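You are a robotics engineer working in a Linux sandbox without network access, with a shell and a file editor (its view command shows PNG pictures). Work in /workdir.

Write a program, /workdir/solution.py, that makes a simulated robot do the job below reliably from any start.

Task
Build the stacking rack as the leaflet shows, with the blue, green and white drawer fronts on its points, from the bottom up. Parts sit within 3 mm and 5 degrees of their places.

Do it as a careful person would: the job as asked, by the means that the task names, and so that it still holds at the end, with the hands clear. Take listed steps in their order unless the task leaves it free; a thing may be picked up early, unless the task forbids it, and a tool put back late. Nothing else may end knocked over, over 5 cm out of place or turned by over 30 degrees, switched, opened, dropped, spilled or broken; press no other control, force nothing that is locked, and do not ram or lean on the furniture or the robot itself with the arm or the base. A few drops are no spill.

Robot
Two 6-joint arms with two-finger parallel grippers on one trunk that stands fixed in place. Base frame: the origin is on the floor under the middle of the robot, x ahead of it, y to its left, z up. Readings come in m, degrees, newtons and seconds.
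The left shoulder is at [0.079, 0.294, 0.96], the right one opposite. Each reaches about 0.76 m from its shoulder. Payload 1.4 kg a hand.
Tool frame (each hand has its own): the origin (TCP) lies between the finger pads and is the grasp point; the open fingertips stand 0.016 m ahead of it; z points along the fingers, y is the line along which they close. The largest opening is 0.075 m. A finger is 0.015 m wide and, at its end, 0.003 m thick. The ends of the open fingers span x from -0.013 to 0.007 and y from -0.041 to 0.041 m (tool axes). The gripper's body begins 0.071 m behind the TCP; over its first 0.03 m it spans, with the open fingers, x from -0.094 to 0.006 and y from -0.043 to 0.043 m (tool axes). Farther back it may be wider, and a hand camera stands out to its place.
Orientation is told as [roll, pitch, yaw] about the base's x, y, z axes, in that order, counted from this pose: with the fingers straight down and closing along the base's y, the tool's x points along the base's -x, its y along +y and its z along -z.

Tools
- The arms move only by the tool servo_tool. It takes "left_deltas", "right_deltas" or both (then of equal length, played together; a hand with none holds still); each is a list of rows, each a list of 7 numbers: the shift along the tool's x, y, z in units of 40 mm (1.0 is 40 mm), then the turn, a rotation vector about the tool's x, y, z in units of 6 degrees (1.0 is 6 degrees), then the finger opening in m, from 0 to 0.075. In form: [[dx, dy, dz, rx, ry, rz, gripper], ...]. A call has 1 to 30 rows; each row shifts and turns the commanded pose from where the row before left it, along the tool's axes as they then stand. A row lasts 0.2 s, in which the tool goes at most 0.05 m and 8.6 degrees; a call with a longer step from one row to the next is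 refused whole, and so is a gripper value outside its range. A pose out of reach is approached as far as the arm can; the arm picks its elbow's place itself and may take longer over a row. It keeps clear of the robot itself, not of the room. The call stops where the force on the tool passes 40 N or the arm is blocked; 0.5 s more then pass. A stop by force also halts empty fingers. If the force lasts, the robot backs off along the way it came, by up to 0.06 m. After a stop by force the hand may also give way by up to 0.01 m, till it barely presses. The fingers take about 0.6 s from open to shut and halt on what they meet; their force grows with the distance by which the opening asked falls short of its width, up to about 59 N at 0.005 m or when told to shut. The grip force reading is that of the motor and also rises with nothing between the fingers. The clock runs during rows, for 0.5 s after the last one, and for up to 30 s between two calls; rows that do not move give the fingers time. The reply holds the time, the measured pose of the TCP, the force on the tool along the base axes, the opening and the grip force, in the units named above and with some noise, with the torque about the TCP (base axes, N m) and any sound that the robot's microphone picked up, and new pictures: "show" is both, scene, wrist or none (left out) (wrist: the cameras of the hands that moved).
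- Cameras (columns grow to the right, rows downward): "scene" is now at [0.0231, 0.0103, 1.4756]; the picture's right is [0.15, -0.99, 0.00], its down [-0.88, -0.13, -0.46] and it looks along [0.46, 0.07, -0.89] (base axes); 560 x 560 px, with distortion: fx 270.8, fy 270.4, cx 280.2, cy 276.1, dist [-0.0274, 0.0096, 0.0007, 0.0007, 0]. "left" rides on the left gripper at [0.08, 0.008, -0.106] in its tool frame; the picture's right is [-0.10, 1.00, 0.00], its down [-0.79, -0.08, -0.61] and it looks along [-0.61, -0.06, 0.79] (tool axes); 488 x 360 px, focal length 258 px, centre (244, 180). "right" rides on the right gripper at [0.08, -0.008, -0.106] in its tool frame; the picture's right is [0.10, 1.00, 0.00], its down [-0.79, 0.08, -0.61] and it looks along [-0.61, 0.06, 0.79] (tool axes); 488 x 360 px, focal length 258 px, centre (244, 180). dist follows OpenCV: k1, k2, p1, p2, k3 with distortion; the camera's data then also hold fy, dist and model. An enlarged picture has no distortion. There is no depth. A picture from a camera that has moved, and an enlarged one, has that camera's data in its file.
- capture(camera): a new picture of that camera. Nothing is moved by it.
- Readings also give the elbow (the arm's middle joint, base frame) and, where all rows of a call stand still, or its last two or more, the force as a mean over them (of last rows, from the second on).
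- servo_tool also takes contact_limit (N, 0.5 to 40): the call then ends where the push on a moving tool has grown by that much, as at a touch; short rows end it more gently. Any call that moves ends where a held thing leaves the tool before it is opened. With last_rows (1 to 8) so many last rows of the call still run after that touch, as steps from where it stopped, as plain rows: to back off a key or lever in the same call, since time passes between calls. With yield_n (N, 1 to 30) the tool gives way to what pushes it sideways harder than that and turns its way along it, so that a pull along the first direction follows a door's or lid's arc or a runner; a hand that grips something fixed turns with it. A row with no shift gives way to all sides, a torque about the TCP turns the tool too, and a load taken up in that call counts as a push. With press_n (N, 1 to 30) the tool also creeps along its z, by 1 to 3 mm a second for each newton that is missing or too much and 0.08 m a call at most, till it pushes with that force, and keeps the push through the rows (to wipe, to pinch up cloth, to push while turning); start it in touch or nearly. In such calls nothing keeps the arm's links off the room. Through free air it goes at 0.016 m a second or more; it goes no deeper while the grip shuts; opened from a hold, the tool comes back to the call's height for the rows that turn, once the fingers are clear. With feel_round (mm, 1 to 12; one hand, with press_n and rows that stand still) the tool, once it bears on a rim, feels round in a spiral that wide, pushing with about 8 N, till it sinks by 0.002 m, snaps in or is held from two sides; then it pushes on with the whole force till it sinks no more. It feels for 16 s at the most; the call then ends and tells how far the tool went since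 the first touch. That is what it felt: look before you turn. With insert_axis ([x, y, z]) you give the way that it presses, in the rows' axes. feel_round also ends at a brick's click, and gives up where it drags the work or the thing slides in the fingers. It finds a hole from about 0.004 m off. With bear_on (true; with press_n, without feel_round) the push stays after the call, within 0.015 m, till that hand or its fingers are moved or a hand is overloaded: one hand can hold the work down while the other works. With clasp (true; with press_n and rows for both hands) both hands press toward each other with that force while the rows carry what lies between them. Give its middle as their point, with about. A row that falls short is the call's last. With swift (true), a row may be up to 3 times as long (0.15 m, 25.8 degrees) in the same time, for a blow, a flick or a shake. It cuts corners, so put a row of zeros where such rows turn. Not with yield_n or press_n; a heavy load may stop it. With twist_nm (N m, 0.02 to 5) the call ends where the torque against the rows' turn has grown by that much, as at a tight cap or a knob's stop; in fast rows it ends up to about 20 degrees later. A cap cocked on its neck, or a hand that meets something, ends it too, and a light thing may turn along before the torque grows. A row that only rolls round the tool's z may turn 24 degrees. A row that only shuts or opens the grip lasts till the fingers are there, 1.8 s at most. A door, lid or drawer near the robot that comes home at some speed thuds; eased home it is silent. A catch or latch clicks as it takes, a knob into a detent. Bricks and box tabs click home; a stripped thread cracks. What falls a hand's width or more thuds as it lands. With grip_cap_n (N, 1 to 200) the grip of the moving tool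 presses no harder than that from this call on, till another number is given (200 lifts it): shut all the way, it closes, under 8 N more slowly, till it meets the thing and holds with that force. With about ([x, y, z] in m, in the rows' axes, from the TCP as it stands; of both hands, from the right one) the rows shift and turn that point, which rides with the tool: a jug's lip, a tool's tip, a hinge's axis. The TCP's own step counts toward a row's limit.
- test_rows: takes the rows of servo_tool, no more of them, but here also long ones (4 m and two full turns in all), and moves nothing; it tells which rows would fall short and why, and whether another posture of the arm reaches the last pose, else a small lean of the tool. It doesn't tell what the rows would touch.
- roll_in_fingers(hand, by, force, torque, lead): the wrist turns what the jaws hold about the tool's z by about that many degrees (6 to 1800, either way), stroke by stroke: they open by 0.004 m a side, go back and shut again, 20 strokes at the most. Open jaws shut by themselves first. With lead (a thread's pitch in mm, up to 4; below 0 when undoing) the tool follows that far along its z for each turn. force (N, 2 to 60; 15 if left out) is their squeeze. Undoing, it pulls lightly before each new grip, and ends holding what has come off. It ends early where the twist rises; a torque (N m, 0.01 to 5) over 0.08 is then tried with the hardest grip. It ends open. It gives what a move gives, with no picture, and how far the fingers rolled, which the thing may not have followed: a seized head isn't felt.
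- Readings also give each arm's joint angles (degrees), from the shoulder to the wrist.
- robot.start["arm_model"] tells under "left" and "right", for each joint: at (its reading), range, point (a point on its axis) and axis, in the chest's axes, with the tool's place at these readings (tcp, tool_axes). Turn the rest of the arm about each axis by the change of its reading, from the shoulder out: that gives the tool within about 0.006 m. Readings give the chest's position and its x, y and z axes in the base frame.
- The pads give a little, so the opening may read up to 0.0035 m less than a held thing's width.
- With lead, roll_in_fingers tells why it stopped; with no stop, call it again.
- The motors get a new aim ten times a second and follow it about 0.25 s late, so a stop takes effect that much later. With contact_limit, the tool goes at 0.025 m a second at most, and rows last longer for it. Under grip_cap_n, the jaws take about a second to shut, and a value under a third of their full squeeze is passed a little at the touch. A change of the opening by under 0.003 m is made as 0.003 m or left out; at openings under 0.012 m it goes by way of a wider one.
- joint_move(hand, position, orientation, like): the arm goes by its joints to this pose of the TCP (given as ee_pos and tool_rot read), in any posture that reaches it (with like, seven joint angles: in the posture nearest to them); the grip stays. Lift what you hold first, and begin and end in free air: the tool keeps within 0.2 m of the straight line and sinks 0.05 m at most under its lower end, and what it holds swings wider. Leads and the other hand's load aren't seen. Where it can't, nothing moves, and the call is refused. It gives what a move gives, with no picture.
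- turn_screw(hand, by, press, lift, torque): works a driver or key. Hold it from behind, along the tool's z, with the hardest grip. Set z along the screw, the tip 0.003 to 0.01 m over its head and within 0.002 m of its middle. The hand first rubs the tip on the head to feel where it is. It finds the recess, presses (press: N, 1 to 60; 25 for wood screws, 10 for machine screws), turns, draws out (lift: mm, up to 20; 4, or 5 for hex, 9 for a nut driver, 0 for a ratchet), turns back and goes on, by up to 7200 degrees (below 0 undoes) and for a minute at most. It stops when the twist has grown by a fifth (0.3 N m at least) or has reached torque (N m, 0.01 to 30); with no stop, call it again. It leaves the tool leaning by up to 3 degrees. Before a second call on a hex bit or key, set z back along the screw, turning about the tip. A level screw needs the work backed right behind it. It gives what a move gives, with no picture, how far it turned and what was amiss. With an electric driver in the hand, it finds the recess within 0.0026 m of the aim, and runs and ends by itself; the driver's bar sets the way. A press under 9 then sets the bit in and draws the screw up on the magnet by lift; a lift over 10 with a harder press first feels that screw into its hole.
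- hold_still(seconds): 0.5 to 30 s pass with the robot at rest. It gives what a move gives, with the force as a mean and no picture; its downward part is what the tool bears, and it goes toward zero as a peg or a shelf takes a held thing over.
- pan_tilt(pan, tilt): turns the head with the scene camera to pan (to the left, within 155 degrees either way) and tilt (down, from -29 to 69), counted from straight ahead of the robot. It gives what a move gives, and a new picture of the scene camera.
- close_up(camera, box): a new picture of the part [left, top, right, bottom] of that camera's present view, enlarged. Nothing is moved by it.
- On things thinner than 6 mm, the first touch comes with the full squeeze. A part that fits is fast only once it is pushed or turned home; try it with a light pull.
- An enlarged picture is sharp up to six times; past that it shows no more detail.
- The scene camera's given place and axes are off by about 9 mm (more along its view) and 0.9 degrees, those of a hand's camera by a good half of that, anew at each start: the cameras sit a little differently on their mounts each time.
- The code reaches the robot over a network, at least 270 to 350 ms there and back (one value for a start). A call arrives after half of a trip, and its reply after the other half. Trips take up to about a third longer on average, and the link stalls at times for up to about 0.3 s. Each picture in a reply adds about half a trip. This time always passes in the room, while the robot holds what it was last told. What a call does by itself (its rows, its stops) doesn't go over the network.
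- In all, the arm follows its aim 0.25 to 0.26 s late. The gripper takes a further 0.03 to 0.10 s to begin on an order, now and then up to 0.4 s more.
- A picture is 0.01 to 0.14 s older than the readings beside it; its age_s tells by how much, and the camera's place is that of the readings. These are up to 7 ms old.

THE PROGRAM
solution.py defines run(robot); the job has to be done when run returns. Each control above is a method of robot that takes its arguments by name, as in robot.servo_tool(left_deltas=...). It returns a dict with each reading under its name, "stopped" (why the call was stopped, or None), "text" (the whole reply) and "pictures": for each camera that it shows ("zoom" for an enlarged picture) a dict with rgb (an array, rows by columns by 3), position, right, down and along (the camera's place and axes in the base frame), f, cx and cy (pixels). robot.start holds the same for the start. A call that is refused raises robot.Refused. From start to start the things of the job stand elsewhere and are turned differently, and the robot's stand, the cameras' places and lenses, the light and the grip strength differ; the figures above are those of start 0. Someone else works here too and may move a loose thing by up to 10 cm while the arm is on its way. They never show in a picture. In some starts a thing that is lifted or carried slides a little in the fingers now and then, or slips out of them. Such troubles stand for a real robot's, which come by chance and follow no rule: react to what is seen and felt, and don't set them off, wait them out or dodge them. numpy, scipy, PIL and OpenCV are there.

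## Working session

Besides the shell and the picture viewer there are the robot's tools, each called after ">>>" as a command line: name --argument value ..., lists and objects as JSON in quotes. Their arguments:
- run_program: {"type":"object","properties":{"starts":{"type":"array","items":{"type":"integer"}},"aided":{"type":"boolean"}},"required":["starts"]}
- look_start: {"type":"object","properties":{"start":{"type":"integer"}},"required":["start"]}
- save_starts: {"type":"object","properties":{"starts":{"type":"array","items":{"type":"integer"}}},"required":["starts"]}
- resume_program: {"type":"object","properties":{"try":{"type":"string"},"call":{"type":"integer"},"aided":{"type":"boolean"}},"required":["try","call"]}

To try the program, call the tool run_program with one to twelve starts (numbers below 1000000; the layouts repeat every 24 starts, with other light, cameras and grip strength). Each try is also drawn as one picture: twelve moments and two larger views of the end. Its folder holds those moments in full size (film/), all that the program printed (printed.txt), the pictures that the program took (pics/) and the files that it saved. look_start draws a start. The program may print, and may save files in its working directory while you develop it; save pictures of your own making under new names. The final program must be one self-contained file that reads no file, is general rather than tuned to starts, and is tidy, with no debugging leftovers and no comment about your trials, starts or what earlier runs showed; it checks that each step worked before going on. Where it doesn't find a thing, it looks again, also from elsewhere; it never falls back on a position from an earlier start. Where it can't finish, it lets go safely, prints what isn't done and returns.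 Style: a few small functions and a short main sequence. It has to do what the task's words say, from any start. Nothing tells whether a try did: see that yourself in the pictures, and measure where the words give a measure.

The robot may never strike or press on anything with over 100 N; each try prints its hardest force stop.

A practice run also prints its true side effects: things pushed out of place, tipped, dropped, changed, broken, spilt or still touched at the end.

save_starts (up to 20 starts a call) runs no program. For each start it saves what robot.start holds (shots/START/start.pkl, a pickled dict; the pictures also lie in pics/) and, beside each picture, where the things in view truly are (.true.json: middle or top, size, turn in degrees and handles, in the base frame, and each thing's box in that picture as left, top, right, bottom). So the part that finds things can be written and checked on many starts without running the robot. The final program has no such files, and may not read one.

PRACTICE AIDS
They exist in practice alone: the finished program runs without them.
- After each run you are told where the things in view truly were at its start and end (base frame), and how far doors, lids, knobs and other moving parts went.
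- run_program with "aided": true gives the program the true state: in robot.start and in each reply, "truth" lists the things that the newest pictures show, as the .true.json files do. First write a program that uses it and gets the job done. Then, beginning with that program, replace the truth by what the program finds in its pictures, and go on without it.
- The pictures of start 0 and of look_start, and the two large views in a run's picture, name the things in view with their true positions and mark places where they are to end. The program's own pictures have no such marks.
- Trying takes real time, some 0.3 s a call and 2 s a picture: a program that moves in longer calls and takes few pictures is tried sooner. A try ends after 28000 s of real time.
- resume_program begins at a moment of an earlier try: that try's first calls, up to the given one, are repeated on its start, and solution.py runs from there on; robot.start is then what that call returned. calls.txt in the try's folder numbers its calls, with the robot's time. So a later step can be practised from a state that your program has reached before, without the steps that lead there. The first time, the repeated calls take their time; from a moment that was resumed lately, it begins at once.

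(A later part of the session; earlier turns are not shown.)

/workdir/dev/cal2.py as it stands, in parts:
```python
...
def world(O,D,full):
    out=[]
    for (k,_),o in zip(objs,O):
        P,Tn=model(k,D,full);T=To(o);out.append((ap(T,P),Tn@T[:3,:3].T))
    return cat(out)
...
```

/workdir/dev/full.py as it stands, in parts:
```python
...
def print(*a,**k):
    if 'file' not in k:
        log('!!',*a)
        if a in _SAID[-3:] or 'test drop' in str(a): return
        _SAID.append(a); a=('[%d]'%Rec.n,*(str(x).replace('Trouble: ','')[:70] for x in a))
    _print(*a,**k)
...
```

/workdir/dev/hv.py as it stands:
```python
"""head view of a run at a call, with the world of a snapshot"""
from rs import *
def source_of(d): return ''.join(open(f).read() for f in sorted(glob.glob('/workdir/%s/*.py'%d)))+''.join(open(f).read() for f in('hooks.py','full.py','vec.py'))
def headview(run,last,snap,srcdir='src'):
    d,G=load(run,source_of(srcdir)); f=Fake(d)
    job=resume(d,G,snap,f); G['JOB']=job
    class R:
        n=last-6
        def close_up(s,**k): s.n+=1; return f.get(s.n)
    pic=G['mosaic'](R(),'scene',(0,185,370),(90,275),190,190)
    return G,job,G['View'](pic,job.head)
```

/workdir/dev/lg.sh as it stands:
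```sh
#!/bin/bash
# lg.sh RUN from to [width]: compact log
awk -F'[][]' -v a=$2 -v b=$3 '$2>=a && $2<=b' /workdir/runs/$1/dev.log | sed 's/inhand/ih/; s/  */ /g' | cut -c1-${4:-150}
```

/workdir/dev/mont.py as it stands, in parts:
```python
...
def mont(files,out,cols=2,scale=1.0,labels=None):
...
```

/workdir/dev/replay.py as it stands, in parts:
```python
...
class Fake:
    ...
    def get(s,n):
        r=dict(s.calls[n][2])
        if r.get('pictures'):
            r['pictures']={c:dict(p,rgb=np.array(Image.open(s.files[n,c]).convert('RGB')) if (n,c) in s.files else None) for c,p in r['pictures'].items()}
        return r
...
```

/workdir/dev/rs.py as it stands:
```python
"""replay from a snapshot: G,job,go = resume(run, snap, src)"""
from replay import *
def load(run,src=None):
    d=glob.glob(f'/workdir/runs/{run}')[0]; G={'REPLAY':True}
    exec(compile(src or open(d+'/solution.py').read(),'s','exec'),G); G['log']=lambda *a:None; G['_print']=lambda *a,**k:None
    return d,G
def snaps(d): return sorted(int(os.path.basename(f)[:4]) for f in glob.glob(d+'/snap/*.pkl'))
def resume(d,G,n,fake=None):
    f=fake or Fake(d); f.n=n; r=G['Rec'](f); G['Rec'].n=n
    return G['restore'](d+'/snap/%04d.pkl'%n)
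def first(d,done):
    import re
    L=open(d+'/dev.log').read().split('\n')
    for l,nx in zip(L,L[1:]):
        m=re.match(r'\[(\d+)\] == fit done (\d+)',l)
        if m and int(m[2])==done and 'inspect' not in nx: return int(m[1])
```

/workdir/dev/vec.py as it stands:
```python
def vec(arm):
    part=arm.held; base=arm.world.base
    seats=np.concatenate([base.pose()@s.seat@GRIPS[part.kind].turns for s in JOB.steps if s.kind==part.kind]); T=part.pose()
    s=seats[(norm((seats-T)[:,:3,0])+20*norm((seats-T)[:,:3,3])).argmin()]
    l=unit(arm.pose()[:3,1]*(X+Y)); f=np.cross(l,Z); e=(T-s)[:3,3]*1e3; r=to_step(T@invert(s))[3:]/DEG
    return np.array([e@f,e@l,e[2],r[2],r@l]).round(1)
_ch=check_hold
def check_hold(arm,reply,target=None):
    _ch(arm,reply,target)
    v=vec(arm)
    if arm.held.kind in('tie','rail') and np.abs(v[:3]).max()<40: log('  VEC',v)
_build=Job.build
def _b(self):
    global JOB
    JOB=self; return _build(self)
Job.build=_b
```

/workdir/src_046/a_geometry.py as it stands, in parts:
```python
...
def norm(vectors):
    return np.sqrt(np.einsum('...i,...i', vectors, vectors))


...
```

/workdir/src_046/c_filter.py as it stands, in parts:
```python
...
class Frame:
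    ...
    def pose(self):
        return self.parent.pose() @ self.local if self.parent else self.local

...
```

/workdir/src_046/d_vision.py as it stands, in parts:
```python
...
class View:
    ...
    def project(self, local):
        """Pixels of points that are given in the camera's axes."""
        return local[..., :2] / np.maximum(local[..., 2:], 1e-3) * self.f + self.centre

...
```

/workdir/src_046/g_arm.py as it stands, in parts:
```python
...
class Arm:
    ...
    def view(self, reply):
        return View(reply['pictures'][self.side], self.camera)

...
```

View /workdir/v/a.png

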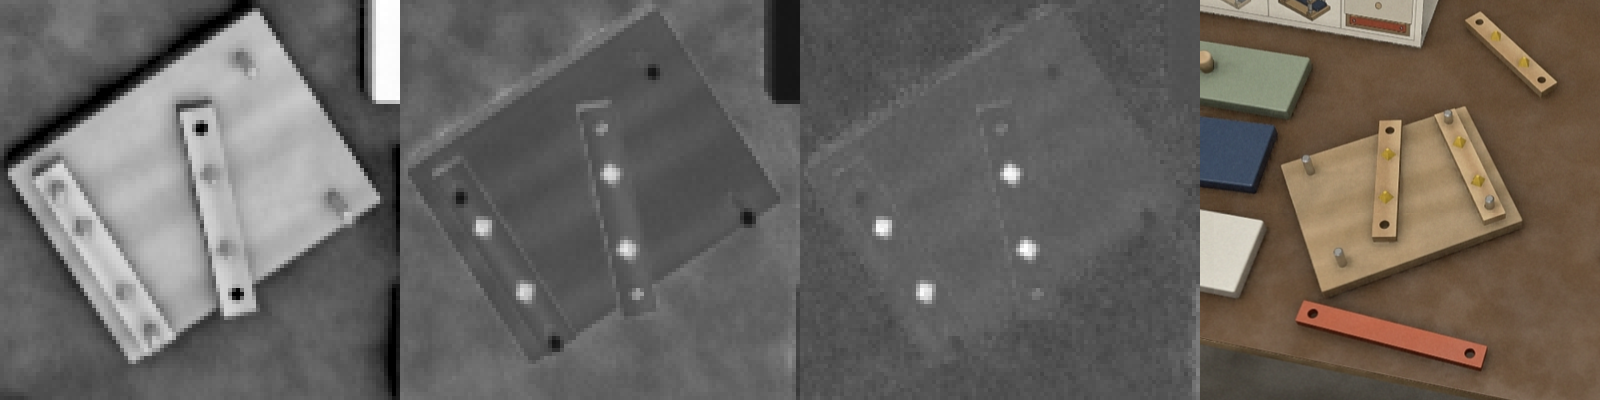

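```bash
cd /workdir/dev; ./sm.sh '047*390' | cut -c1-9000 | tail -c 5200; echo; ./sm.sh '047*401' | tail -c 4200
```

```text
=== 047_start390
[30]L:ti4 >.. [45]L:ti5 >... [62]DRAG [-0.08 -0.02 -0.  ] 33  [62]L:ba0 S [96]L:ra11 >........ [113]L:ra10 >......... S [137]L:bl1 >... S {bl1 [-1.1 1.1] true [-1.6 1.2]} [158]L:po15 >.... [175]R:po17 >..... [193]L:po14 >... [208]L:po12 >.... S {bl1 [-1.2 1.5] true [-1.6 1.2]} [231]L:bl1 >... S {bl1 [-0.8 1. ] true [-0.8 0.6]} [252]R:ra9 >........ [269]L:ra7 > [278]!! DROP ra7 [0.6  0.1  0.91] from rack 0.18 S <ra7 0.95/52 lean [0.62 0.04 0.76] tilt 172>.. [289]L:ra7 >.. S <ra7 0.97/42 lean [ 0.55 -0.09 0.76] tilt 174>.. [312]R:ra7 >.. S <ra7 0.98/44 lean [ 0.43 -0.34 0.76] tilt 179>.. [336]R:ra7 >.. S <ra7 0.93/59 table [ 0.46 -0.33 0.74] tilt 0> [357]R:ra7 >......... S {bl1 [-0.6 1.4] true [-0.8 0.6]} [381]L:gr2 >.... S {gr2 [-1.2 -0.9] true [-2.1 -1. ]} [403]L:po16 >... [422]R:po13 >... [437]R:po19 >.. [453]L:po19 >... [469]R:po18 > [480]!! DROP po18 [0.58 0.11 0.91] from rack 0.16 S <po18 0.81/24 table [0.58 0.09 0.74] tilt 0> [491]R:po18 >...... S {gr2 [-1.1 -0.8] true [-1.4 -1.6]} [518]R:ra8 >.......... [538]L:ra6s > [547]!! DROP ra6 [0.57 0.22 0.96] from rack 0.11 S [557]== seek done 15 <ra6 0.96/65 table [0.61 0.22 0.76] tilt 138> [581]L:ra6 [587]!! fingers missed rail. S [595]L:ra6 <ra6 0.95/41 table [0.62 0.22 0.75] tilt 90> [597]!! rail lies otherwise than it seemed. S [605]L:ra6 >... S <ra6 0.95/62 table [0.57 0.48 0.74] tilt 0> [628]L:ra6 >........ S {gr2 [-1. -0.7] true [-1.4 -1.5]} [650]L:wh3 > [658]!! DROP wh3 [0.46 0.21 0.98] from rack 0.00 S <wh3 0.99/46 lean [0.45 0.24 0.92] tilt 18> [668]L:wh3 >........... S {wh3 [1.1 2.4] } [705]L:wh3 >..... S {wh3 [0.6 -0.6] } [729]L:ti5 > [739]!! DROP ti5 [0.5  0.09 0.99] from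 rack 0.13 S <ti5 0.91/68 table [ 0.4 -0.03 0.74] tilt 0> [749]L:ti4 >........ [768]L:ti5 > [779]!! DROP ti5 [0.41 0.18 0.94] from rack 0.06 S <ti5 0.89/63 table [0.34 0.13 0.74] tilt 0> S {wh3 [1.2 5.1] } [795]L:wh3 >..... [812]!! white front does not sit right. S [820]L:wh3 >.... [836]!! white front does not sit right. S [844]L:wh3 > [855]!! DROP wh3 [0.46 0.22 0.98] from rack 0.00 S [865]>> detect_rack  t=0 <wh3 0.99/53 lean [0.46 0.21 0.93] tilt 2> [865]L:wh3 > [876]!! base is not where it was expected. >.. S [892]>> detect_rack  t=0 [892]L:wh3 >.... [908]L:ti5 > [917]STOP/SOUND stopped in ro..held thing left the tool; the commanded pose  [917]!! DROP ti5 [0.37 0.13 0.89] from rack 0.12 S <ti5 0.98/17 lean [0.38 0.14 0.76] tilt 68>.. [927]L:ti5 <ti5 0.75/5 flat [0.38 0.15 0.75] tilt 0> [929]!! tie lies otherwise than it seemed. S <ti5 0.80/13 lean [0.38 0.17 0.94] tilt 65>.. [937]R:ti5 [941]!! tie is not where it was expected. S <ti5 0.81/30 lean [0.37 0.16 0.77] tilt 62>.. [950]R:ti5 [953]!! tie is not where it was expected. S <ti5 0.78/20 lean [0.36 0.16 0.78] tilt 62>.. [962]L:ti5 [965]!! tie is not where it was expected. S <ti5 0.77/8 lean [0.37 0.17 0.91] tilt 28>.. [973]L:ti5 [976]!! tie is not where it was expected. S <ti5 0.91/13 lean [0.37 0.15 0.78] tilt 64>.. [984]L:ti5 [987]!! left hand would knock against rack. S <ti5 0.78/12 lean [0.38 0.17 0.94] tilt 67>.. [995]L:ti5 [1002]!! fingers missed tie. S.... [1010]L:wh3 >..... [1026]L:ti5 [1028]!! tie is not where it was expected. S [1036]>> detect_rack  t=0 <ti5 0.92/21 lean [0.39 0.16 0.93] tilt 36>.. [1036]L:ti5 [1039]!! tie is not where it was expected. S <ti5 0.84/15 lean [0.39 0.17 0.78] tilt 31>.. [1047]L:ti5 [1049]!! tie is not where it was expected. [1049]!! Giving up: work makes no headway. [1050]!!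 Not fitted: white front, tie. END calls 1050 cpu 174

=== 047_start401
[30]L:ti4 >.. [44]DRAG [-0.07 -0.02  0.  ] -335  [44]L:ba0 S [78]L:ra7 >......... [97]R:ra9 >........ S [122]L:bl1 > [131]!! DROP bl1 [0.52 0.3  0.86] from rack 0.16 S <bl1 0.83/28 lean [0.51 0.39 0.74] tilt 6> [141]L:bl1 > [149]STOP/SOUND stopped in ro..held thing left the tool; the commanded pose  [149]!! DROP bl1 [0.51 0.37 0.89] from rack 0.23 S <bl1 0.98/71 table [0.5 0.39 0.74] tilt 0> [159]L:bl1 >.... S {bl1 [1. -0.1] true [1. -0.3]} [181]L:po16 > [191]!! DROP po16 [ 0.47 -0.12  0.86] from rack 0.27 S <po16 0.82/18 lean [ 0.38 -0.18 0.75] tilt 92>........ [202]R:po16 >... S {bl1 [1.2 -0.1] true [1. -0.3]} [228]L:po18 > [238]!! DROP po18 [ 0.51 -0.    0.85] from rack 0.15 S [249]== seek done 4 <po18 0.82/13 lean [ 0.47 -0.05 0.75] tilt 89>...... [279]L:po18 >.......... [310]R:po14 >.... [326]R:po19 >.... S {bl1 [1.3 -0.1] true [1. -0.3]} [350]L:ra6 > [359]!! DROP ra6 [ 0.38 -0.17  0.88] from rack 0.33 S <ra6 0.92/68 table [ 0.29 -0.22 0.74] tilt 0> [370]L:ra6 >........ [387]R:ra8 > [396]!! DROP ra8 [ 0.48 -0.21  0.9 ] from rack 0.36 S <ra8 0.89/62 table [ 0.48 -0.33 0.75] tilt 90> <po15 0.88/32 table [ 0.51 -0.27 0.75] tilt 90> [406]R:po17 >.. [420]R:po15 >.. S <po15 0.82/26 table [ 0.42 -0.07 0.74] tilt 0> [441]R:ra8 >.. S <ra8 0.93/47 table [ 0.4 -0.14 0.74] tilt 0> [462]R:ra8 > [470]!! DROP ra8 [0.39 0.12 0.9 ] from rack 0.11 S <ra8 0.91/58 table [0.34 0.09 0.75] tilt 90> [481]R:ra8 >.. S <ra8 0.90/70 table [ 0.45 -0.39 0.74] tilt 0> [504]R:ra8 > [512]STOP/SOUND stopped in ro.. held thing left the tool; the commanded pose [512]!! DROP ra8 [ 0.46 -0.38  0.88] from rack 0.52 S <ra8 0.91/70 table [ 0.42 -0.33 0.74] tilt 0> [522]R:ra8 >........... S {bl1 [1.4 0.1] true [1. -0.3]} [548]L:gr2 >.....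 S {gr2 [-0.5 -0.9] true [-0.2 -1. ]} [572]L:po15 > [583]!! DROP po15 [0.59 0.1  0.89] from rack 0.11 >....... [598]!! post is not where it was expected. S <po15 0.84/28 table [0.57 0.39 0.75] tilt 90> S {gr2 [-4.9 -4.6] true [-5.3 -4.9]} [612]L:po15 >.. S <po15 0.88/31 table [0.51 0.38 0.74] tilt 0> [634]L:gr2 >..... [651]L:po15 >.... [667]L:po17 >.... [684]R:po13 >.... [700]R:po12 >..... S {gr2 [0.1 0.3] true [0. -0.]} [726]L:ra10s >......... [747]R:ra11s > [757]!! DROP ra11 [0.56 0.07 0.98] from rack 0.10 S <ra11 0.87/52 table [0.61 0.03 0.75] tilt 90> [768]R:ra11 >.. S <ra11 0.80/48 table [ 0.45 -0.05 0.74] tilt 0> [791]L:ra11 >......... S {gr2 [0.3 0.3] true [0.1 -0.1]}. S {gr2 [0.3 0.3] true [0.1 -0.1]}. S {gr2 [0.3 0.3] true [0.1 -0.1]}. S {gr2 [0.3 0.3] true [0.1 -0.1]}. S {gr2 [0.3 0.3] true [0.1 -0.1]} [840]L:wh3 >..... S {wh3 [-0.6 -0.1] } [863]L:ti4 > [872]!! DROP ti4 [0.58 0.45 0.95] from rack 0.32 S <ti4 0.97/42 table [0.55 0.52 0.74] tilt 0> [882]L:ti4 >........ [899]!! tie does not sit right. S........ [907]L:wh3 >....... [923]L:ti4 >... [939]L:wh3 >..... [955]!! white front does not sit right. S [963]L:wh3 >.... [977]!! base is not where it was expected. >... S [994]L:wh3 >...... [1012]L:ti4 >................. [1041]!! tie does not sit right. S S {wh3 [0.1 0.5] }... [1055]L:ti5 [1062]STOP/SOUND stopped in ro..held thing left the tool; the commanded pose  [1063]!! left arm fell short: stopped in row 8 (left hand): held thing left tool; commanded pose S <ti5 0.84/51 table [0.3 0.19 0.74] tilt 0> [1073]L:ti5 >............................................. [1140]!! base is not where it was expected. >.. S S {wh3 [-4.4 4. ] } [1162]L:wh3 >.... [1178]!! white front does not sit right. S [1186]L:wh3 >...... [1202]!! white front cannot be lined up. >... S [1219]L:wh3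 >............... [1254]!! green front has been shifted. >...... [1268]!! white front does not go home. >...... [1283]!! white front does not go home. >... S <wh3 0.97/70 table [0.35 0.38 0.74] tilt 0> [1301]L:wh3 > [1310]!! DROP wh3 [0.47 0.22 0.98] from rack 0.07 S <wh3 0.95/48 lean [0.38 0.27 0.76] tilt 32> [1320]!! a white front is out of reach. S [1326]!! a white front is out of reach. [1326]!! Giving up: work makes no headway. [1326]!! Not fitted: white front, tie. END calls 1326 cpu 279
```

```bash
cd /workdir/dev; cat t9.py | head -20; python3 t9.py 047_start401 rail 720 | head -40; ./lg.sh 047_start401 726 842 | grep -v "^.*zoom" | cut -c1-200 | head -90
```

```text
from rs import *
f=Fake(glob.glob('/workdir/runs/'+sys.argv[1])[0]); last={}
for n,c in enumerate(f.calls):
    for o in c[2].get('truth') or []:
        if any(k in o['name'] for k in sys.argv[2].split(',')):
            v=(tuple(o['centre']),o['yaw'])
            if last.get(o['name'])!=v and n>int(sys.argv[3]): print(n,o['name'][:10],v)
            last[o['name']]=v
721 pointed ra ((0.571, 0.174, 0.845), -165.0)
721 pointed ra ((0.571, 0.174, 0.771), 15.0)
721 pointed ra ((0.407, 0.131, 0.771), 15.0)
721 pointed ra ((0.407, 0.131, 0.845), 15.0)
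721 pointed ra ((0.591, -0.11, 0.751), 3.0)
722 pointed ra ((0.571, 0.174, 0.845), -165.0)
722 pointed ra ((0.571, 0.174, 0.771), 15.0)
722 pointed ra ((0.407, 0.131, 0.771), 15.0)
722 pointed ra ((0.407, 0.131, 0.845), 15.0)
722 pointed ra ((0.591, -0.11, 0.751), 3.0)
723 pointed ra ((0.571, 0.174, 0.845), -165.0)
723 pointed ra ((0.571, 0.174, 0.771), 15.0)
723 pointed ra ((0.407, 0.131, 0.771), 15.0)
723 pointed ra ((0.407, 0.131, 0.845), 15.0)
723 pointed ra ((0.591, -0.11, 0.751), 3.0)
724 pointed ra ((0.571, 0.174, 0.845), -165.0)
724 pointed ra ((0.571, 0.174, 0.771), 15.0)
724 pointed ra ((0.407, 0.131, 0.771), 15.0)
724 pointed ra ((0.407, 0.131, 0.845), 15.0)
724 pointed ra ((0.591, -0.11, 0.751), 3.0)
725 pointed ra ((0.571, 0.174, 0.845), -165.0)
725 pointed ra ((0.571, 0.174, 0.771), 15.0)
725 pointed ra ((0.407, 0.131, 0.771), 15.0)
725 pointed ra ((0.407, 0.131, 0.845), 15.0)
725 pointed ra ((0.591, -0.11, 0.751), 3.0)
726 pointed ra ((0.571, 0.174, 0.845), -165.0)
726 pointed ra ((0.571, 0.174, 0.771), 15.0)
726 pointed ra ((0.407, 0.131, 0.771), 15.0)
726 pointed ra ((0.407, 0.131, 0.845), 15.0)
726 pointed ra ((0.591, -0.11, 0.751), 3.0)
727 pointed ra ((0.571, 0.174, 0.845), -165.0)
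727 pointed ra ((0.571, 0.174, 0.771), 15.0)
727 pointed ra ((0.407, 0.131, 0.771), 15.0)
727 pointed ra ((0.407, 0.131, 0.845), 15.0)
727 pointed ra ((0.591, -0.11, 0.751), 3.0)
728 pointed ra ((0.571, 0.174, 0.845), -165.0)
728 pointed ra ((0.571, 0.174, 0.771), 15.0)
728 pointed ra ((0.407, 0.131, 0.771), 15.0)
728 pointed ra ((0.407, 0.131, 0.845), 15.0)
728 pointed ra ((0.591, -0.11, 0.751), 3.0)
[726] see cam0.0mm/0.00 ti4:0.88 ti5:0.83 ra10:0.92 gr2:0.90 wh3:0.98 ba0:0.98 ra11:0.92 ra8:0.79 ra6:0.88 ra7:0.90 po18:0.79 bl1:0.97 po16:0.91 ra9:0
[726] FRONT head gr2 [0.1 0.3] true [ 0. -0.]
[726] offs gr2 [0.1 0.3 0.1] po17 [-0.3 0.8 -0.4] po15 [ 0.1 0.3 -0.1] po12 [ 0.3 -0.5 -0. ] po13 [ 0.2 0.1 -0.1] True
[726] == rescue done 14
[726] == fit done 14
[726] >> clasp left ra10 cost 4.2 skew 1 pitch 42 at [ 0.59 -0.12 0.74] grip [-64. 0. 19.] head -0 t=0
[729] see cam1.5mm/0.43 ra11:0.94 *ra10:0.93
[730] see cam1.0mm/0.11 ra11:0.90 *ra10:0.91
[731] see cam0.7mm/0.13 ra11:0.97 *ra10:0.86
[732] see cam0.6mm/0.07 ra11:0.95 *ra10:0.90
[737] see cam1.0mm/0.15 ra11:0.93 *ra10:0.83 ih [-2.6 -0.9 -0.1 -0. -1.2 0.8]
[737] >> put ra10 [0.57 0.16 0.91] t=1753
[739] see cam0.6mm/0.24 gr2:0.98 po15:0.19 po17:0.94 po13:0.90 *ra10:0.91 ih [-0.8 0.1 0. -0.2 0.2 -0.1]
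[740] see cam0.9mm/0.14 gr2:0.98 po17:0.84 po13:0.99 ra8:0.85 bl1:0.94 *ra10:0.91 ih [-0.7 0.1 0. 0.1 0.1 -0.1]
[740] VEC [ 2.1 -0.8 30.3 -0.2 -0.1]
[740] misfit 2.3 30.4
[741] see cam0.6mm/0.11 gr2:0.98 po17:0.84 po13:0.97 ra8:0.86 *ra10:0.87 ih [-0.2 0.1 0.1 0.1 0.1 -0.1]
[741] VEC [-0.3 0.8 34.4 -0.1 -0.1]
[741] misfit 1.0 34.4
[742] see cam0.9mm/0.11 gr2:0.98 po17:0.82 po13:0.97 ra8:0.87 bl1:0.98 ra6:0.88 *ra10:0.89 ih [-0.4 0.1 0. 0. 0.1 -0.1]
[742] VEC [-1. -0.2 17.8 -0.1 -0.1]
[742] misfit 1.1 17.9
[742] misfit 1.1 17.9
[742] misfit 1.1 17.9
[742] misfit 1.1 17.9
[742] misfit 1.1 17.9
[743] see cam0.4mm/0.09 gr2:0.98 bl1:0.97 po17:0.89 ra6:0.83 po13:0.96 ra8:0.92 *ra10:0.91 ih [-0.3 0. -0. 0. -0. -0. ]
[743] VEC [ 0.4 0.8 -0.1 -0.2 -0.2]
[743] misfit 1.0 0.2
[743] >> release width 24.8 t=1771
[746] see cam0.7mm/0.08 gr2:0.99 po13:0.93 po17:0.64 po15:0.12 ra8:0.89 *ra10:0.88
[746] misfit 4.4 1.2
[746] == fit done 15
[747] >> clasp right ra11 cost 2.4 skew 1 pitch 48 at [ 0.73 -0.12 0.74] grip [-38. 0. 19.] head -0 t=1783
[750] see cam1.5mm/0.31 *ra11:0.91
[751] see cam1.0mm/0.10 *ra11:0.91
[752] see cam0.2mm/0.03 *ra11:0.92
[756] see cam0.0mm/0.00 *ra11:0.92 ih [-13.8 1.1 0.8 1.4 -0.1 -0.7]
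[756] >> put ra11 [0.41 0.12 0.91] t=1808
[757] !! DROP ra11 [0.56 0.07 0.98] from rack 0.10
[758] !! Trouble: the right arm fell short: test drop.
[760] == survey done 15
[768] see cam0.0mm/0.00 ti4:0.88 ti5:0.83 ra10:0.39 wh3:0.98 gr2:0.90 ba0:0.94 po13:0.90 po12:0.91 po17:0.55 po15:0.35 ra8:0.83 ra6:0.88 ra7:0.91 po18
[768] >> ADOPT ra11 0.87/52 table [0.61 0.03 0.75] tilt 90
[768] == fit done 15
[768] >> clasp right ra11 cost 1.7 skew 0 pitch 42 at [0.61 0.03 0.75] grip [-66. 19. 6.] head 0 t=0
[771] see cam1.3mm/0.39 gr2:0.88 ra7:0.90 ba0:0.45 bl1:0.92 ra6:0.79 po16:0.96 po18:0.88 po17:0.57 *ra11:0.97
[772] see cam1.7mm/0.18 ra7:0.92 bl1:0.87 ba0:0.59 gr2:0.98 po18:0.81 *ra11:0.87
[773] see cam0.7mm/0.15 bl1:0.85 ra7:0.94 ba0:0.62 gr2:0.96 *ra11:0.91
[777] see cam1.6mm/0.30 ra7:0.90 bl1:0.91 ra6:0.88 ba0:0.61 po16:0.82 gr2:0.95 po18:0.87 *ra11:0.97 ih [ 0. 0.3 0. 0.2 0.3 -0.1]
[777] >> put ra11 [ 0.45 -0.05 0.75] t=1858
[779] see cam5.2mm/0.79 ra9:0.86 ba0:0.85 po14:0.77 bl1:0.71 *ra11:0.91 ih [-0.4 0.2 -0.1 0.2 0.1 0. ]
[780] see cam0.6mm/0.26 ba0:0.92 *ra11:0.84 ih [ 0.3 -0.2 -0. 0.1 0. -0.1]
[780] misfit 1.4 17.0
[781] see cam1.0mm/0.18 ba0:0.90 *ra11:0.87 ih [ 0.4 0. -0. 0.2 -0. 0. ]
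[781] misfit 3.0 2.3
[781] >> release width 10.9 t=1872
[784] == survey done 15
[791] see cam0.0mm/0.00 ti4:0.88 ti5:0.83 ra10:0.41 wh3:0.98 gr2:0.90 ba0:0.95 po12:0.91 po13:0.91 po17:0.54 po15:0.33 ra8:0.83 ra6:0.89 ra7:0.91 bl1:
[791] >> ADOPT ra11 0.80/48 table [ 0.45 -0.05 0.74] tilt 0
[791] == fit done 15
[791] >> clasp left ra11 cost 0.5 skew 0 pitch 42 at [ 0.45 -0.05 0.74] grip [-6. 0. 19.] head 0 t=0
[794] see cam1.9mm/0.22 ra6:0.90 gr2:0.85 ba0:0.95 po14:0.82 bl1:0.92 po16:0.88 ra7:0.91 po13:0.91 po17:0.48 ra9:0.77 ra10:0.39 po18:0.69 ra8:0.96 *ra
[795] see cam1.0mm/0.07 bl1:0.84 ba0:0.85 ra7:0.87 po14:0.86 ra9:0.66 ra6:0.92 gr2:0.68 po18:0.89 *ra11:0.94
[796] see cam0.6mm/0.10 bl1:0.83 ba0:0.84 ra7:0.88 po14:0.84 ra9:0.74 ra6:0.95 gr2:0.77 ra8:0.70 po18:0.92 *ra11:0.93
[800] see cam0.6mm/0.14 bl1:0.87 ba0:0.89 ra6:0.77 ra7:0.82 po14:0.81 po16:0.83 gr2:0.79 ra9:0.70 po18:0.92 po13:0.86 *ra11:0.84 ih [ 0.8 0. 0.9 0. -0
[800] >> put ra11 [0.41 0.12 0.91] t=1917
[802] see cam0.5mm/0.17 gr2:0.97 po15:0.28 po13:0.73 ra10:0.34 *ra11:0.86 ih [ 0. 0. 0.1 -0.1 -0.1 0.1]
[803] see cam1.0mm/0.26 gr2:0.98 ra10:0.13 po15:0.18 po12:0.93 *ra11:0.82 ih [-0. -0. -0. -0.1 -0. 0. ]
[803] VEC [-2. 1.4 33.3 0.3 0.5]
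[803] misfit 2.6 33.8
[804] see cam0.3mm/0.07 gr2:0.98 ra10:0.15 po15:0.16 po12:0.85 *ra11:0.84 ih [-0. 0. 0. -0. -0. 0.]
[804] VEC [-0.1 -0.9 31.8 0. -0. ]
[804] misfit 0.9 31.8
[805] see cam0.2mm/0.04 gr2:0.99 po12:0.87 po15:0.22 *ra11:0.83 ih [ 0. 0. 0. -0. -0. 0.]
[805] VEC [-0.2 -2.4 18.2 -1.5 0. ]
[805] misfit 4.1 18.2
[805] misfit 4.1 18.2
[805] misfit 4.1 18.2
[805] misfit 4.1 18.2
[805] misfit 4.1 18.2
[806] see cam0.4mm/0.15 gr2:0.85 po12:0.86 *ra11:0.79 ih [ 0.2 0.1 0.1 0. -0. -0. ]
[806] VEC [ 1.4 -1.3 -0.6 -1.6 -0.3]
[806] misfit 3.3 -0.2
[806] >> release width 24.8 t=1937
[809] see cam6.5mm/0.81 gr2:0.87 po15:0.11 ra10:0.34 po12:0.72 po13:0.66 *ra11:0.89
[809] misfit 0.4 2.2
[809] == fit done 16
[809] == inspect done 16
[809] FRONT wrist gr2 [0.8 2.3] true [ 0.1 -0. ]Traceback (most recent call last):
  File "/workdir/dev/t9.py", line 7, in <module>
    if last.get(o['name'])!=v and n>int(sys.argv[3]): print(n,o['name'][:10],v)
                                                      ~~~~~^^^^^^^^^^^^^^^^^^^^
BrokenPipeError: [Errno 32] Broken pipe
```

```bash
cd /workdir/dev; cat > t21.py <<'E'
"""truth in base axes above a height, printed on change: RUN from to minz kinds"""
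from rs import *
f=Fake(glob.glob('/workdir/runs/'+sys.argv[1])[0]); base=None; seen=[]
a,b,z=map(int,sys.argv[2:5])
for n,c in enumerate(f.calls[:b]):
    t=c[2].get('truth') or []
    for o in t:
        if 'base' in o['name']: base=o
    if n>=a:
        h=np.radians(base['yaw']); R=np.array([[np.cos(h),-np.sin(h),0],[np.sin(h),np.cos(h),0],[0,0,1]])
        for o in t:
            p=(np.array(o['centre'])-base['centre'])@R*1000
            if p[2]>z and any(k in o['name'] for k in sys.argv[5].split(',')) and not any(m==o['name'] and np.linalg.norm(p-q)<1.6 for m,q in seen):
                seen.append((o['name'],p)); print(n,o['name'][:12],p.round(0),round(o['yaw']-base['yaw'],1),o['tilt'])
E
python3 t21.py 047_start401 650 830 110 post,rail | head -50; ./lg.sh 047_start401 651 726 | grep -E "po15|misfit" | cut -c1-170 | head -40;  SC=1.2 COLS=3 RAW=1 python3 rv.py '047*401' 663 666 739 742 743 746 2>&1 | tail -3
```

```text
660 rack post [-80.  64. 178.] 199.0 0
662 rack post [-84.  63. 146.] 200.0 1
663 rack post [-85.  64. 148.] 200.0 1
664 rack post [-86.  65. 127.] 200.0 1
676 rack post [-86. -65. 175.] 111.0 1
678 rack post [-84. -66. 146.] 110.0 0
679 rack post [-85. -64. 148.] 111.0 1
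680 rack post [-85. -64. 127.] 111.0 1
693 rack post [ 85.  64. 176.] 177.0 1
695 rack post [ 86.  63. 145.] 178.0 1
696 rack post [ 85.  63. 148.] 177.0 0
697 rack post [ 85.  64. 127.] 177.0 0
709 rack post [114. -41. 198.] 259.0 1
710 rack post [ 86. -62. 177.] 259.0 1
712 rack post [ 85. -65. 145.] 259.0 1
714 rack post [ 85. -65. 148.] 258.0 1
715 rack post [ 85. -65. 127.] 258.0 1
738 pointed rail [-110.    2.  224.] 180.0 8
740 pointed rail [-83.   3. 186.] 179.0 1
741 pointed rail [-85.  -0. 189.] 179.0 0
742 pointed rail [-84.  -0. 173.] 180.0 0
743 pointed rail [-85.  -0. 155.] 179.0 0
744 rack post [-84. -60. 128.] 111.0 5
744 pointed rail [-87.   6. 147.] 181.0 9
[651] misfit 0.9 0.0
[651] >> clasp left po15 cost 0.2 skew 0 pitch 34 at [0.51 0.38 0.74] grip [ 0. 0. 52.] head 45 t=1530
[653] see cam0.5mm/0.26 ra6:0.90 po18:0.92 ra7:0.86 ba0:0.76 bl1:0.92 gr2:0.83 po16:0.87 *po15:0.90
[654] see cam0.2mm/0.13 ra6:0.92 ra7:0.86 po18:0.89 gr2:0.89 ba0:0.55 po16:0.86 bl1:0.82 *po15:0.89
[655] see cam0.1mm/0.07 ra6:0.87 ra7:0.83 po18:0.91 gr2:0.95 ba0:0.54 po16:0.85 bl1:0.74 *po15:0.89
[659] see cam0.3mm/0.09 ra7:0.88 ra6:0.91 po18:0.90 gr2:0.93 ba0:0.62 bl1:0.89 po16:0.87 *po15:0.90 ih [ 0.6 0.1 0.7 -0.4 0. -0.1]
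[659] >> put po15 [0.59 0.1 0.85] t=1548
[661] see cam0.9mm/0.18 ra10:0.95 ra11:0.91 po17:0.88 po16:0.96 gr2:0.97 ra6:0.93 *po15:0.85 ih [0. 0.2 0.1 0. 0.2 0.1]
[662] see cam0.6mm/0.09 ra10:0.95 ra11:0.90 po17:0.90 gr2:0.96 *po15:0.87 ih [ 0.1 0.2 -0.1 -0.1 0.1 -0. ]
[662] misfit 3.0 18.7
[663] see cam0.1mm/0.05 ra10:0.95 ra11:0.88 po17:0.90 gr2:0.98 po16:0.64 *po15:0.87 ih [-0.1 0. 0.1 -0.1 0.2 0. ]
[663] misfit 0.3 21.5
[664] see cam0.2mm/0.04 ra11:0.88 ra10:0.96 po17:0.89 gr2:0.86 *po15:0.89 ih [ 0.1 0.1 0.1 0.1 -0.1 0. ]
[664] misfit 0.4 0.2
[667] see cam0.4mm/0.13 ra11:0.91 ra10:0.95 po17:0.88 gr2:0.99 *po15:0.92
[667] misfit 0.3 0.6
[678] misfit 1.3 18.7
[679] misfit 0.7 20.7
[680] misfit 0.9 -0.4
[683] see cam0.7mm/0.04 gr2:0.98 po15:0.36 bl1:0.96 ra6:0.83 *po17:0.86
[683] misfit 0.2 1.4
[694] see cam1.1mm/0.32 ti5:0.92 gr2:0.94 po17:0.87 bl1:0.93 po15:0.50 po16:0.83 ra6:0.88 po14:0.90 ra8:0.89 ra7:0.81 *po13:0.93 ih [ 0. 0. 0. 0. 0.1 
[695] see cam0.6mm/0.13 ti5:0.92 gr2:0.93 bl1:0.88 po16:0.92 ra7:0.77 po17:0.90 po14:0.80 ra6:0.85 ra8:0.85 po15:0.50 ba0:0.85 *po13:0.89 ih [-0. 0. -
[695] misfit 1.3 18.4
[696] see cam0.2mm/0.03 ti5:0.92 gr2:0.92 bl1:0.91 po16:0.91 po17:0.88 ra7:0.80 po14:0.78 ra6:0.88 po15:0.46 ra8:0.91 ba0:0.85 *po13:0.90 ih [ 0. 0. 0
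[696] misfit 0.3 21.2
[697] see cam0.4mm/0.13 ti5:0.92 gr2:0.89 bl1:0.94 po16:0.95 ra7:0.82 po14:0.82 po17:0.90 ra6:0.87 ba0:0.84 po15:0.39 ra8:0.94 *po13:0.87 ih [ 0. 0. 0
[697] misfit 0.1 0.1
[700] see cam0.5mm/0.17 ti5:0.92 gr2:0.94 po17:0.84 po15:0.45 bl1:0.91 ra6:0.89 po16:0.87 ra8:0.96 ra7:0.90 *po13:0.90
[700] misfit 0.1 0.1
[712] misfit 0.7 17.7
[713] misfit 1.4 19.7
[714] misfit 0.6 21.0
[715] misfit 0.8 0.5
[718] misfit 0.4 -0.0
[726] offs gr2 [0.1 0.3 0.1] po17 [-0.3 0.8 -0.4] po15 [ 0.1 0.3 -0.1] po12 [ 0.3 -0.5 -0. ] po13 [ 0.2 0.1 -0.1] True
DIVERGED at 710 joint_move servo_tool
```

```bash
cd /workdir/dev; cat > pv.py <<'E'
"""raw pictures of calls: RUN n.. ; for zoom calls give hN (last call of a head view) and SNAP"""
from hv import *
import cv2
d=glob.glob('/workdir/runs/'+sys.argv[1])[0]; f=Fake(d); ims=[]
for a in sys.argv[2:]:
    if a[0]=='h':
        n=int(a[1:]); G,job,view=headview(sys.argv[1],n,min(snaps(d),key=lambda s:abs(s-n)))
        u,v=view.project(G['apply'](G['invert'](view.camera.pose()),job.world.base.pose()[None,:3,3]+[0,0,.1]))[0].astype(int)
        z=float(os.environ.get('Z',1)); w,h=int(244*z),int(180*z)
        im=cv2.resize(view.rgb[max(v-h,0):v+h,max(u-w,0):u+w],(488,360))
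    else: im=[p['rgb'] for p in f.get(int(a))['pictures'].values()][0]
    ims.append(im)
mont(ims,'/workdir/v/a.png',min(len(ims),int(os.environ.get('COLS',3))),1,sys.argv[2:])
E
python3 pv.py 047_start401 667 683 700 h726 739 746; grep -E "^\[726\] see" ../runs/047_start401/dev.log; ./lg.sh 047_start401 667 678 | cut -c1-200
```

```text
[667] see cam0.4mm/0.13 ra11:0.91 ra10:0.95 po17:0.88 gr2:0.99 *po15:0.92
[667] misfit 0.3 0.6
[667] == fit done 11
[667] >> clasp left po17 cost 0.1 skew 0 pitch 26 at [ 0.49 -0.02 0.74] grip [ 0. 0. 52.] head -60 t=1568
[669] see cam0.3mm/0.20 ra10:0.91 ra11:0.96 po13:0.95 po16:0.93 ba0:0.98 ra7:0.92 ra6:0.64 *po17:0.89
[670] see cam0.5mm/0.18 ra10:0.89 ra11:0.97 po13:0.97 ba0:0.99 po16:0.91 ra7:0.82 ra8:0.34 *po17:0.88
[671] see cam0.2mm/0.01 ra10:0.90 ra11:0.96 po13:0.99 ba0:0.98 po16:0.88 ra7:0.88 ra8:0.15 *po17:0.88
[675] see cam0.4mm/0.17 ra10:0.90 po13:0.99 ba0:0.98 po16:0.93 ra11:0.58 ra7:0.89 ra8:0.77 *po17:0.84 ih [ 0.1 0.1 2.8 1. 0.4 -0.1]
[675] >> put po17 [0.56 0.23 0.85] t=1585
[677] see cam0.8mm/0.26 gr2:0.97 bl1:0.94 po18:0.85 ra6:0.90 *po17:0.86 ih [ 0.2 -0.4 0.1 -0.3 -0.2 0. ]
[678] see cam0.5mm/0.10 gr2:0.95 bl1:0.94 po18:0.87 ra6:0.84 *po17:0.87 ih [ 0. -0. -0. -0. -0. -0.]
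[678] misfit 1.3 18.7
```

View /workdir/v/a.png

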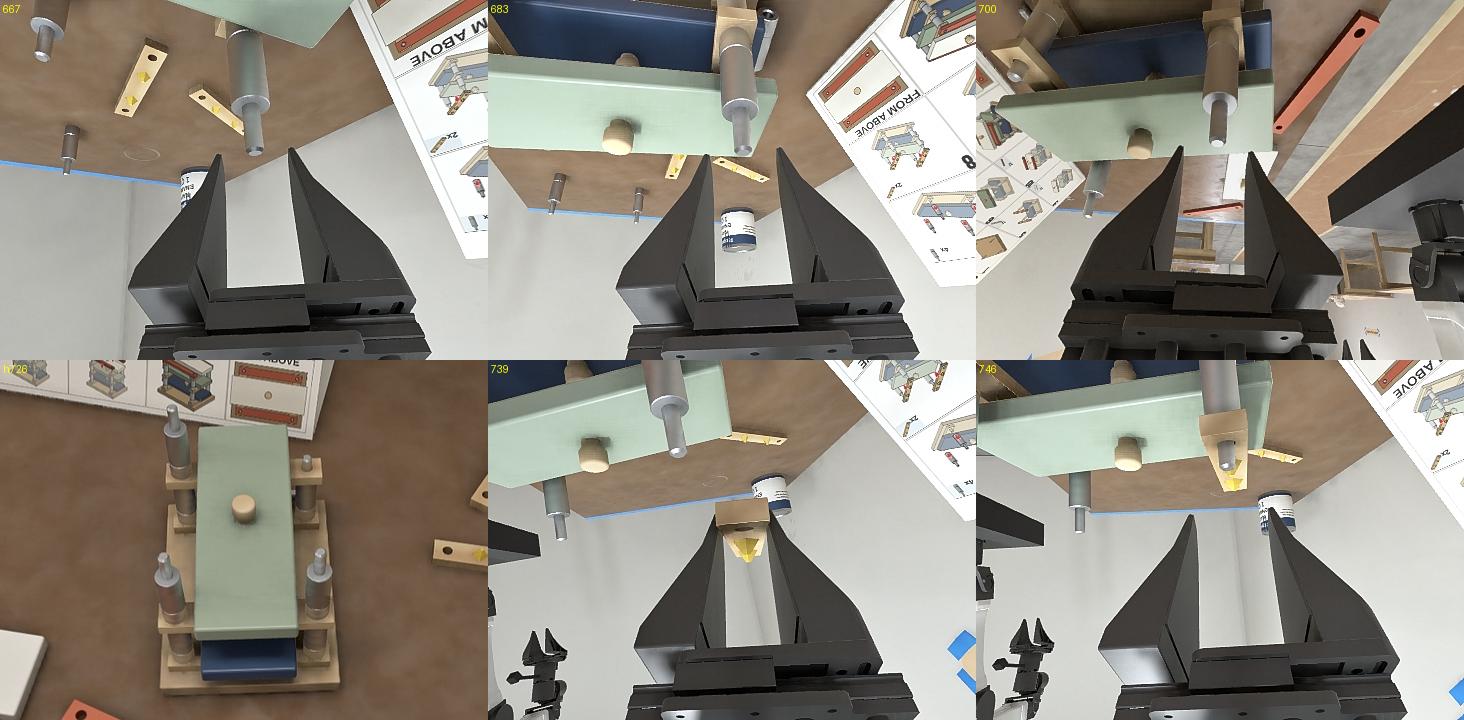

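```bash
cd /workdir/dev; sed -n 660,684p ../runs/047_start401/calls.txt | cut -c1-220; python3 - <<'E'
from rs import *
f=Fake('/workdir/runs/047_start401')
for n in range(660,686):
    c=f.calls[n]; r=c[2]
    print(n,c[0],r.get('left_ee_pos'),r.get('left_tool_rot'),r.get('left_grip_width'),r.get('stopped'),[ (o['centre'],o['tilt']) for o in r.get('truth') or [] if 'post' in o['name'] and np.hypot(o['centre'][0]-.59,o['centre'][1]-.11)<.07], 'SOUND' if 'ound' in r.get('text','') or 'thud' in r.get('text','') else '')
E
```

```text
660 1551.8 s servo_tool
661 1552.8 s servo_tool
662 1555.7 s servo_tool
663 1558.6 s servo_tool
664 1562.1 s servo_tool
665 1564.0 s servo_tool
666 1566.6 s servo_tool
667 1567.6 s servo_tool
668 1570.6 s servo_tool
669 1571.6 s servo_tool
670 1574.8 s servo_tool
671 1577.7 s servo_tool
672 1579.9 s servo_tool
673 1581.5 s servo_tool
674 1584.0 s servo_tool
675 1585.0 s servo_tool
676 1588.9 s servo_tool
677 1589.9 s servo_tool
678 1592.8 s servo_tool
679 1595.7 s servo_tool
680 1599.1 s servo_tool
681 1601.0 s servo_tool
682 1603.7 s servo_tool
683 1604.7 s servo_tool
684 1611.4 s servo_tool
660 servo_tool [0.5867, 0.1106, 0.9427] [1.1, -31.6, -47.0] 0.0206 None [([0.588, 0.112, 0.817], 0), ([0.583, 0.111, 0.942], 0)] 
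661 servo_tool [0.5867, 0.1106, 0.9427] [1.1, -31.6, -47.0] 0.0206 None [([0.588, 0.112, 0.817], 0), ([0.583, 0.111, 0.942], 0)] 
662 servo_tool [0.5886, 0.1116, 0.9102] [0.7, -30.3, -46.5] 0.0206 None [([0.588, 0.112, 0.817], 0), ([0.586, 0.113, 0.91], 1)] 
663 servo_tool [0.5913, 0.1109, 0.913] [1.0, -30.5, -47.1] 0.0206 None [([0.588, 0.112, 0.817], 0), ([0.588, 0.112, 0.912], 1)] 
664 servo_tool [0.5912, 0.1103, 0.8913] [1.2, -30.4, -47.1] 0.0206 None [([0.588, 0.112, 0.817], 0), ([0.589, 0.112, 0.891], 1)] 
665 servo_tool [0.5911, 0.1102, 0.8901] [1.2, -30.4, -47.1] 0.0367 None [([0.588, 0.112, 0.817], 0), ([0.588, 0.112, 0.891], 0)] 
666 servo_tool [0.5911, 0.1118, 0.9429] [2.1, -31.8, -47.5] 0.0367 None [([0.588, 0.112, 0.817], 0), ([0.588, 0.112, 0.891], 0)] 
667 servo_tool [0.5914, 0.1103, 0.9448] [2.3, -32.0, -47.7] 0.0367 None [([0.588, 0.112, 0.817], 0), ([0.588, 0.112, 0.891], 0)] 
668 servo_tool [0.4942, -0.0112, 0.8617] [2.8, -24.6, -25.6] 0.0367 None [([0.588, 0.112, 0.817], 0), ([0.588, 0.112, 0.891], 0)] 
669 servo_tool [0.4941, -0.0113, 0.8615] [2.8, -24.5, -25.6] 0.0367 None [([0.588, 0.112, 0.817], 0), ([0.588, 0.112, 0.891], 0)] 
670 servo_tool [0.4946, -0.0118, 0.8151] [2.7, -24.4, -25.0] 0.0367 None [([0.588, 0.112, 0.817], 0), ([0.588, 0.112, 0.891], 0)] 
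671 servo_tool [0.4939, -0.0107, 0.8124] [2.7, -24.0, -25.2] 0.0367 None [([0.588, 0.112, 0.817], 0), ([0.588, 0.112, 0.891], 0)] 
672 servo_tool [0.4939, -0.011, 0.7899] [2.7, -24.1, -25.2] 0.0367 None [([0.588, 0.112, 0.817], 0), ([0.588, 0.112, 0.891], 0)] 
673 servo_tool [0.4932, -0.0109, 0.7872] [2.7, -24.2, -25.2] 0.0207 None [([0.588, 0.112, 0.817], 0), ([0.588, 0.112, 0.891], 0)] 
674 servo_tool [0.4909, -0.0088, 0.8182] [2.9, -23.4, -25.3] 0.0208 None [([0.588, 0.112, 0.817], 0), ([0.588, 0.112, 0.891], 0)] 
675 servo_tool [0.4909, -0.0088, 0.818] [2.9, -23.4, -25.3] 0.0208 None [([0.588, 0.112, 0.817], 0), ([0.588, 0.112, 0.891], 0)] 
676 servo_tool [0.5567, 0.2353, 0.9384] [-0.2, -23.9, -61.6] 0.0208 None [([0.588, 0.112, 0.817], 0), ([0.588, 0.112, 0.891], 0)] 
677 servo_tool [0.5567, 0.2353, 0.9383] [-0.2, -23.8, -61.6] 0.0208 None [([0.588, 0.112, 0.817], 0), ([0.588, 0.112, 0.891], 0)] 
678 servo_tool [0.5544, 0.2356, 0.9096] [-0.5, -23.2, -62.1] 0.0208 None [([0.588, 0.112, 0.817], 0), ([0.588, 0.112, 0.891], 0)] 
679 servo_tool [0.5552, 0.2344, 0.9119] [-0.9, -23.6, -61.7] 0.0208 None [([0.588, 0.112, 0.817], 0), ([0.588, 0.112, 0.891], 0)] 
680 servo_tool [0.5554, 0.2348, 0.8902] [-0.4, -23.9, -61.9] 0.0208 None [([0.588, 0.113, 0.817], 0)] 
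681 servo_tool [0.5554, 0.2345, 0.8901] [-0.4, -23.9, -61.9] 0.0369 None [([0.588, 0.113, 0.817], 0), ([0.619, 0.17, 0.751], 90)] 
682 servo_tool [0.5552, 0.235, 0.9472] [-0.3, -24.0, -62.0] 0.0369 None [([0.588, 0.113, 0.817], 0), ([0.619, 0.17, 0.751], 90)] 
683 servo_tool [0.5552, 0.235, 0.9472] [-0.3, -24.0, -62.0] 0.0369 None [([0.588, 0.113, 0.817], 0), ([0.619, 0.17, 0.751], 90)] 
684 servo_tool [0.0631, 0.5933, 1.0849] [-0.3, -19.6, 89.9] 0.0369 None [([0.588, 0.113, 0.817], 0), ([0.619, 0.17, 0.751], 90)] 
685 servo_tool [0.063, 0.5933, 1.0849] [-0.3, -19.6, 89.9] 0.0369 None [([0.588, 0.113, 0.817], 0), ([0.619, 0.17, 0.751], 90)] 
```

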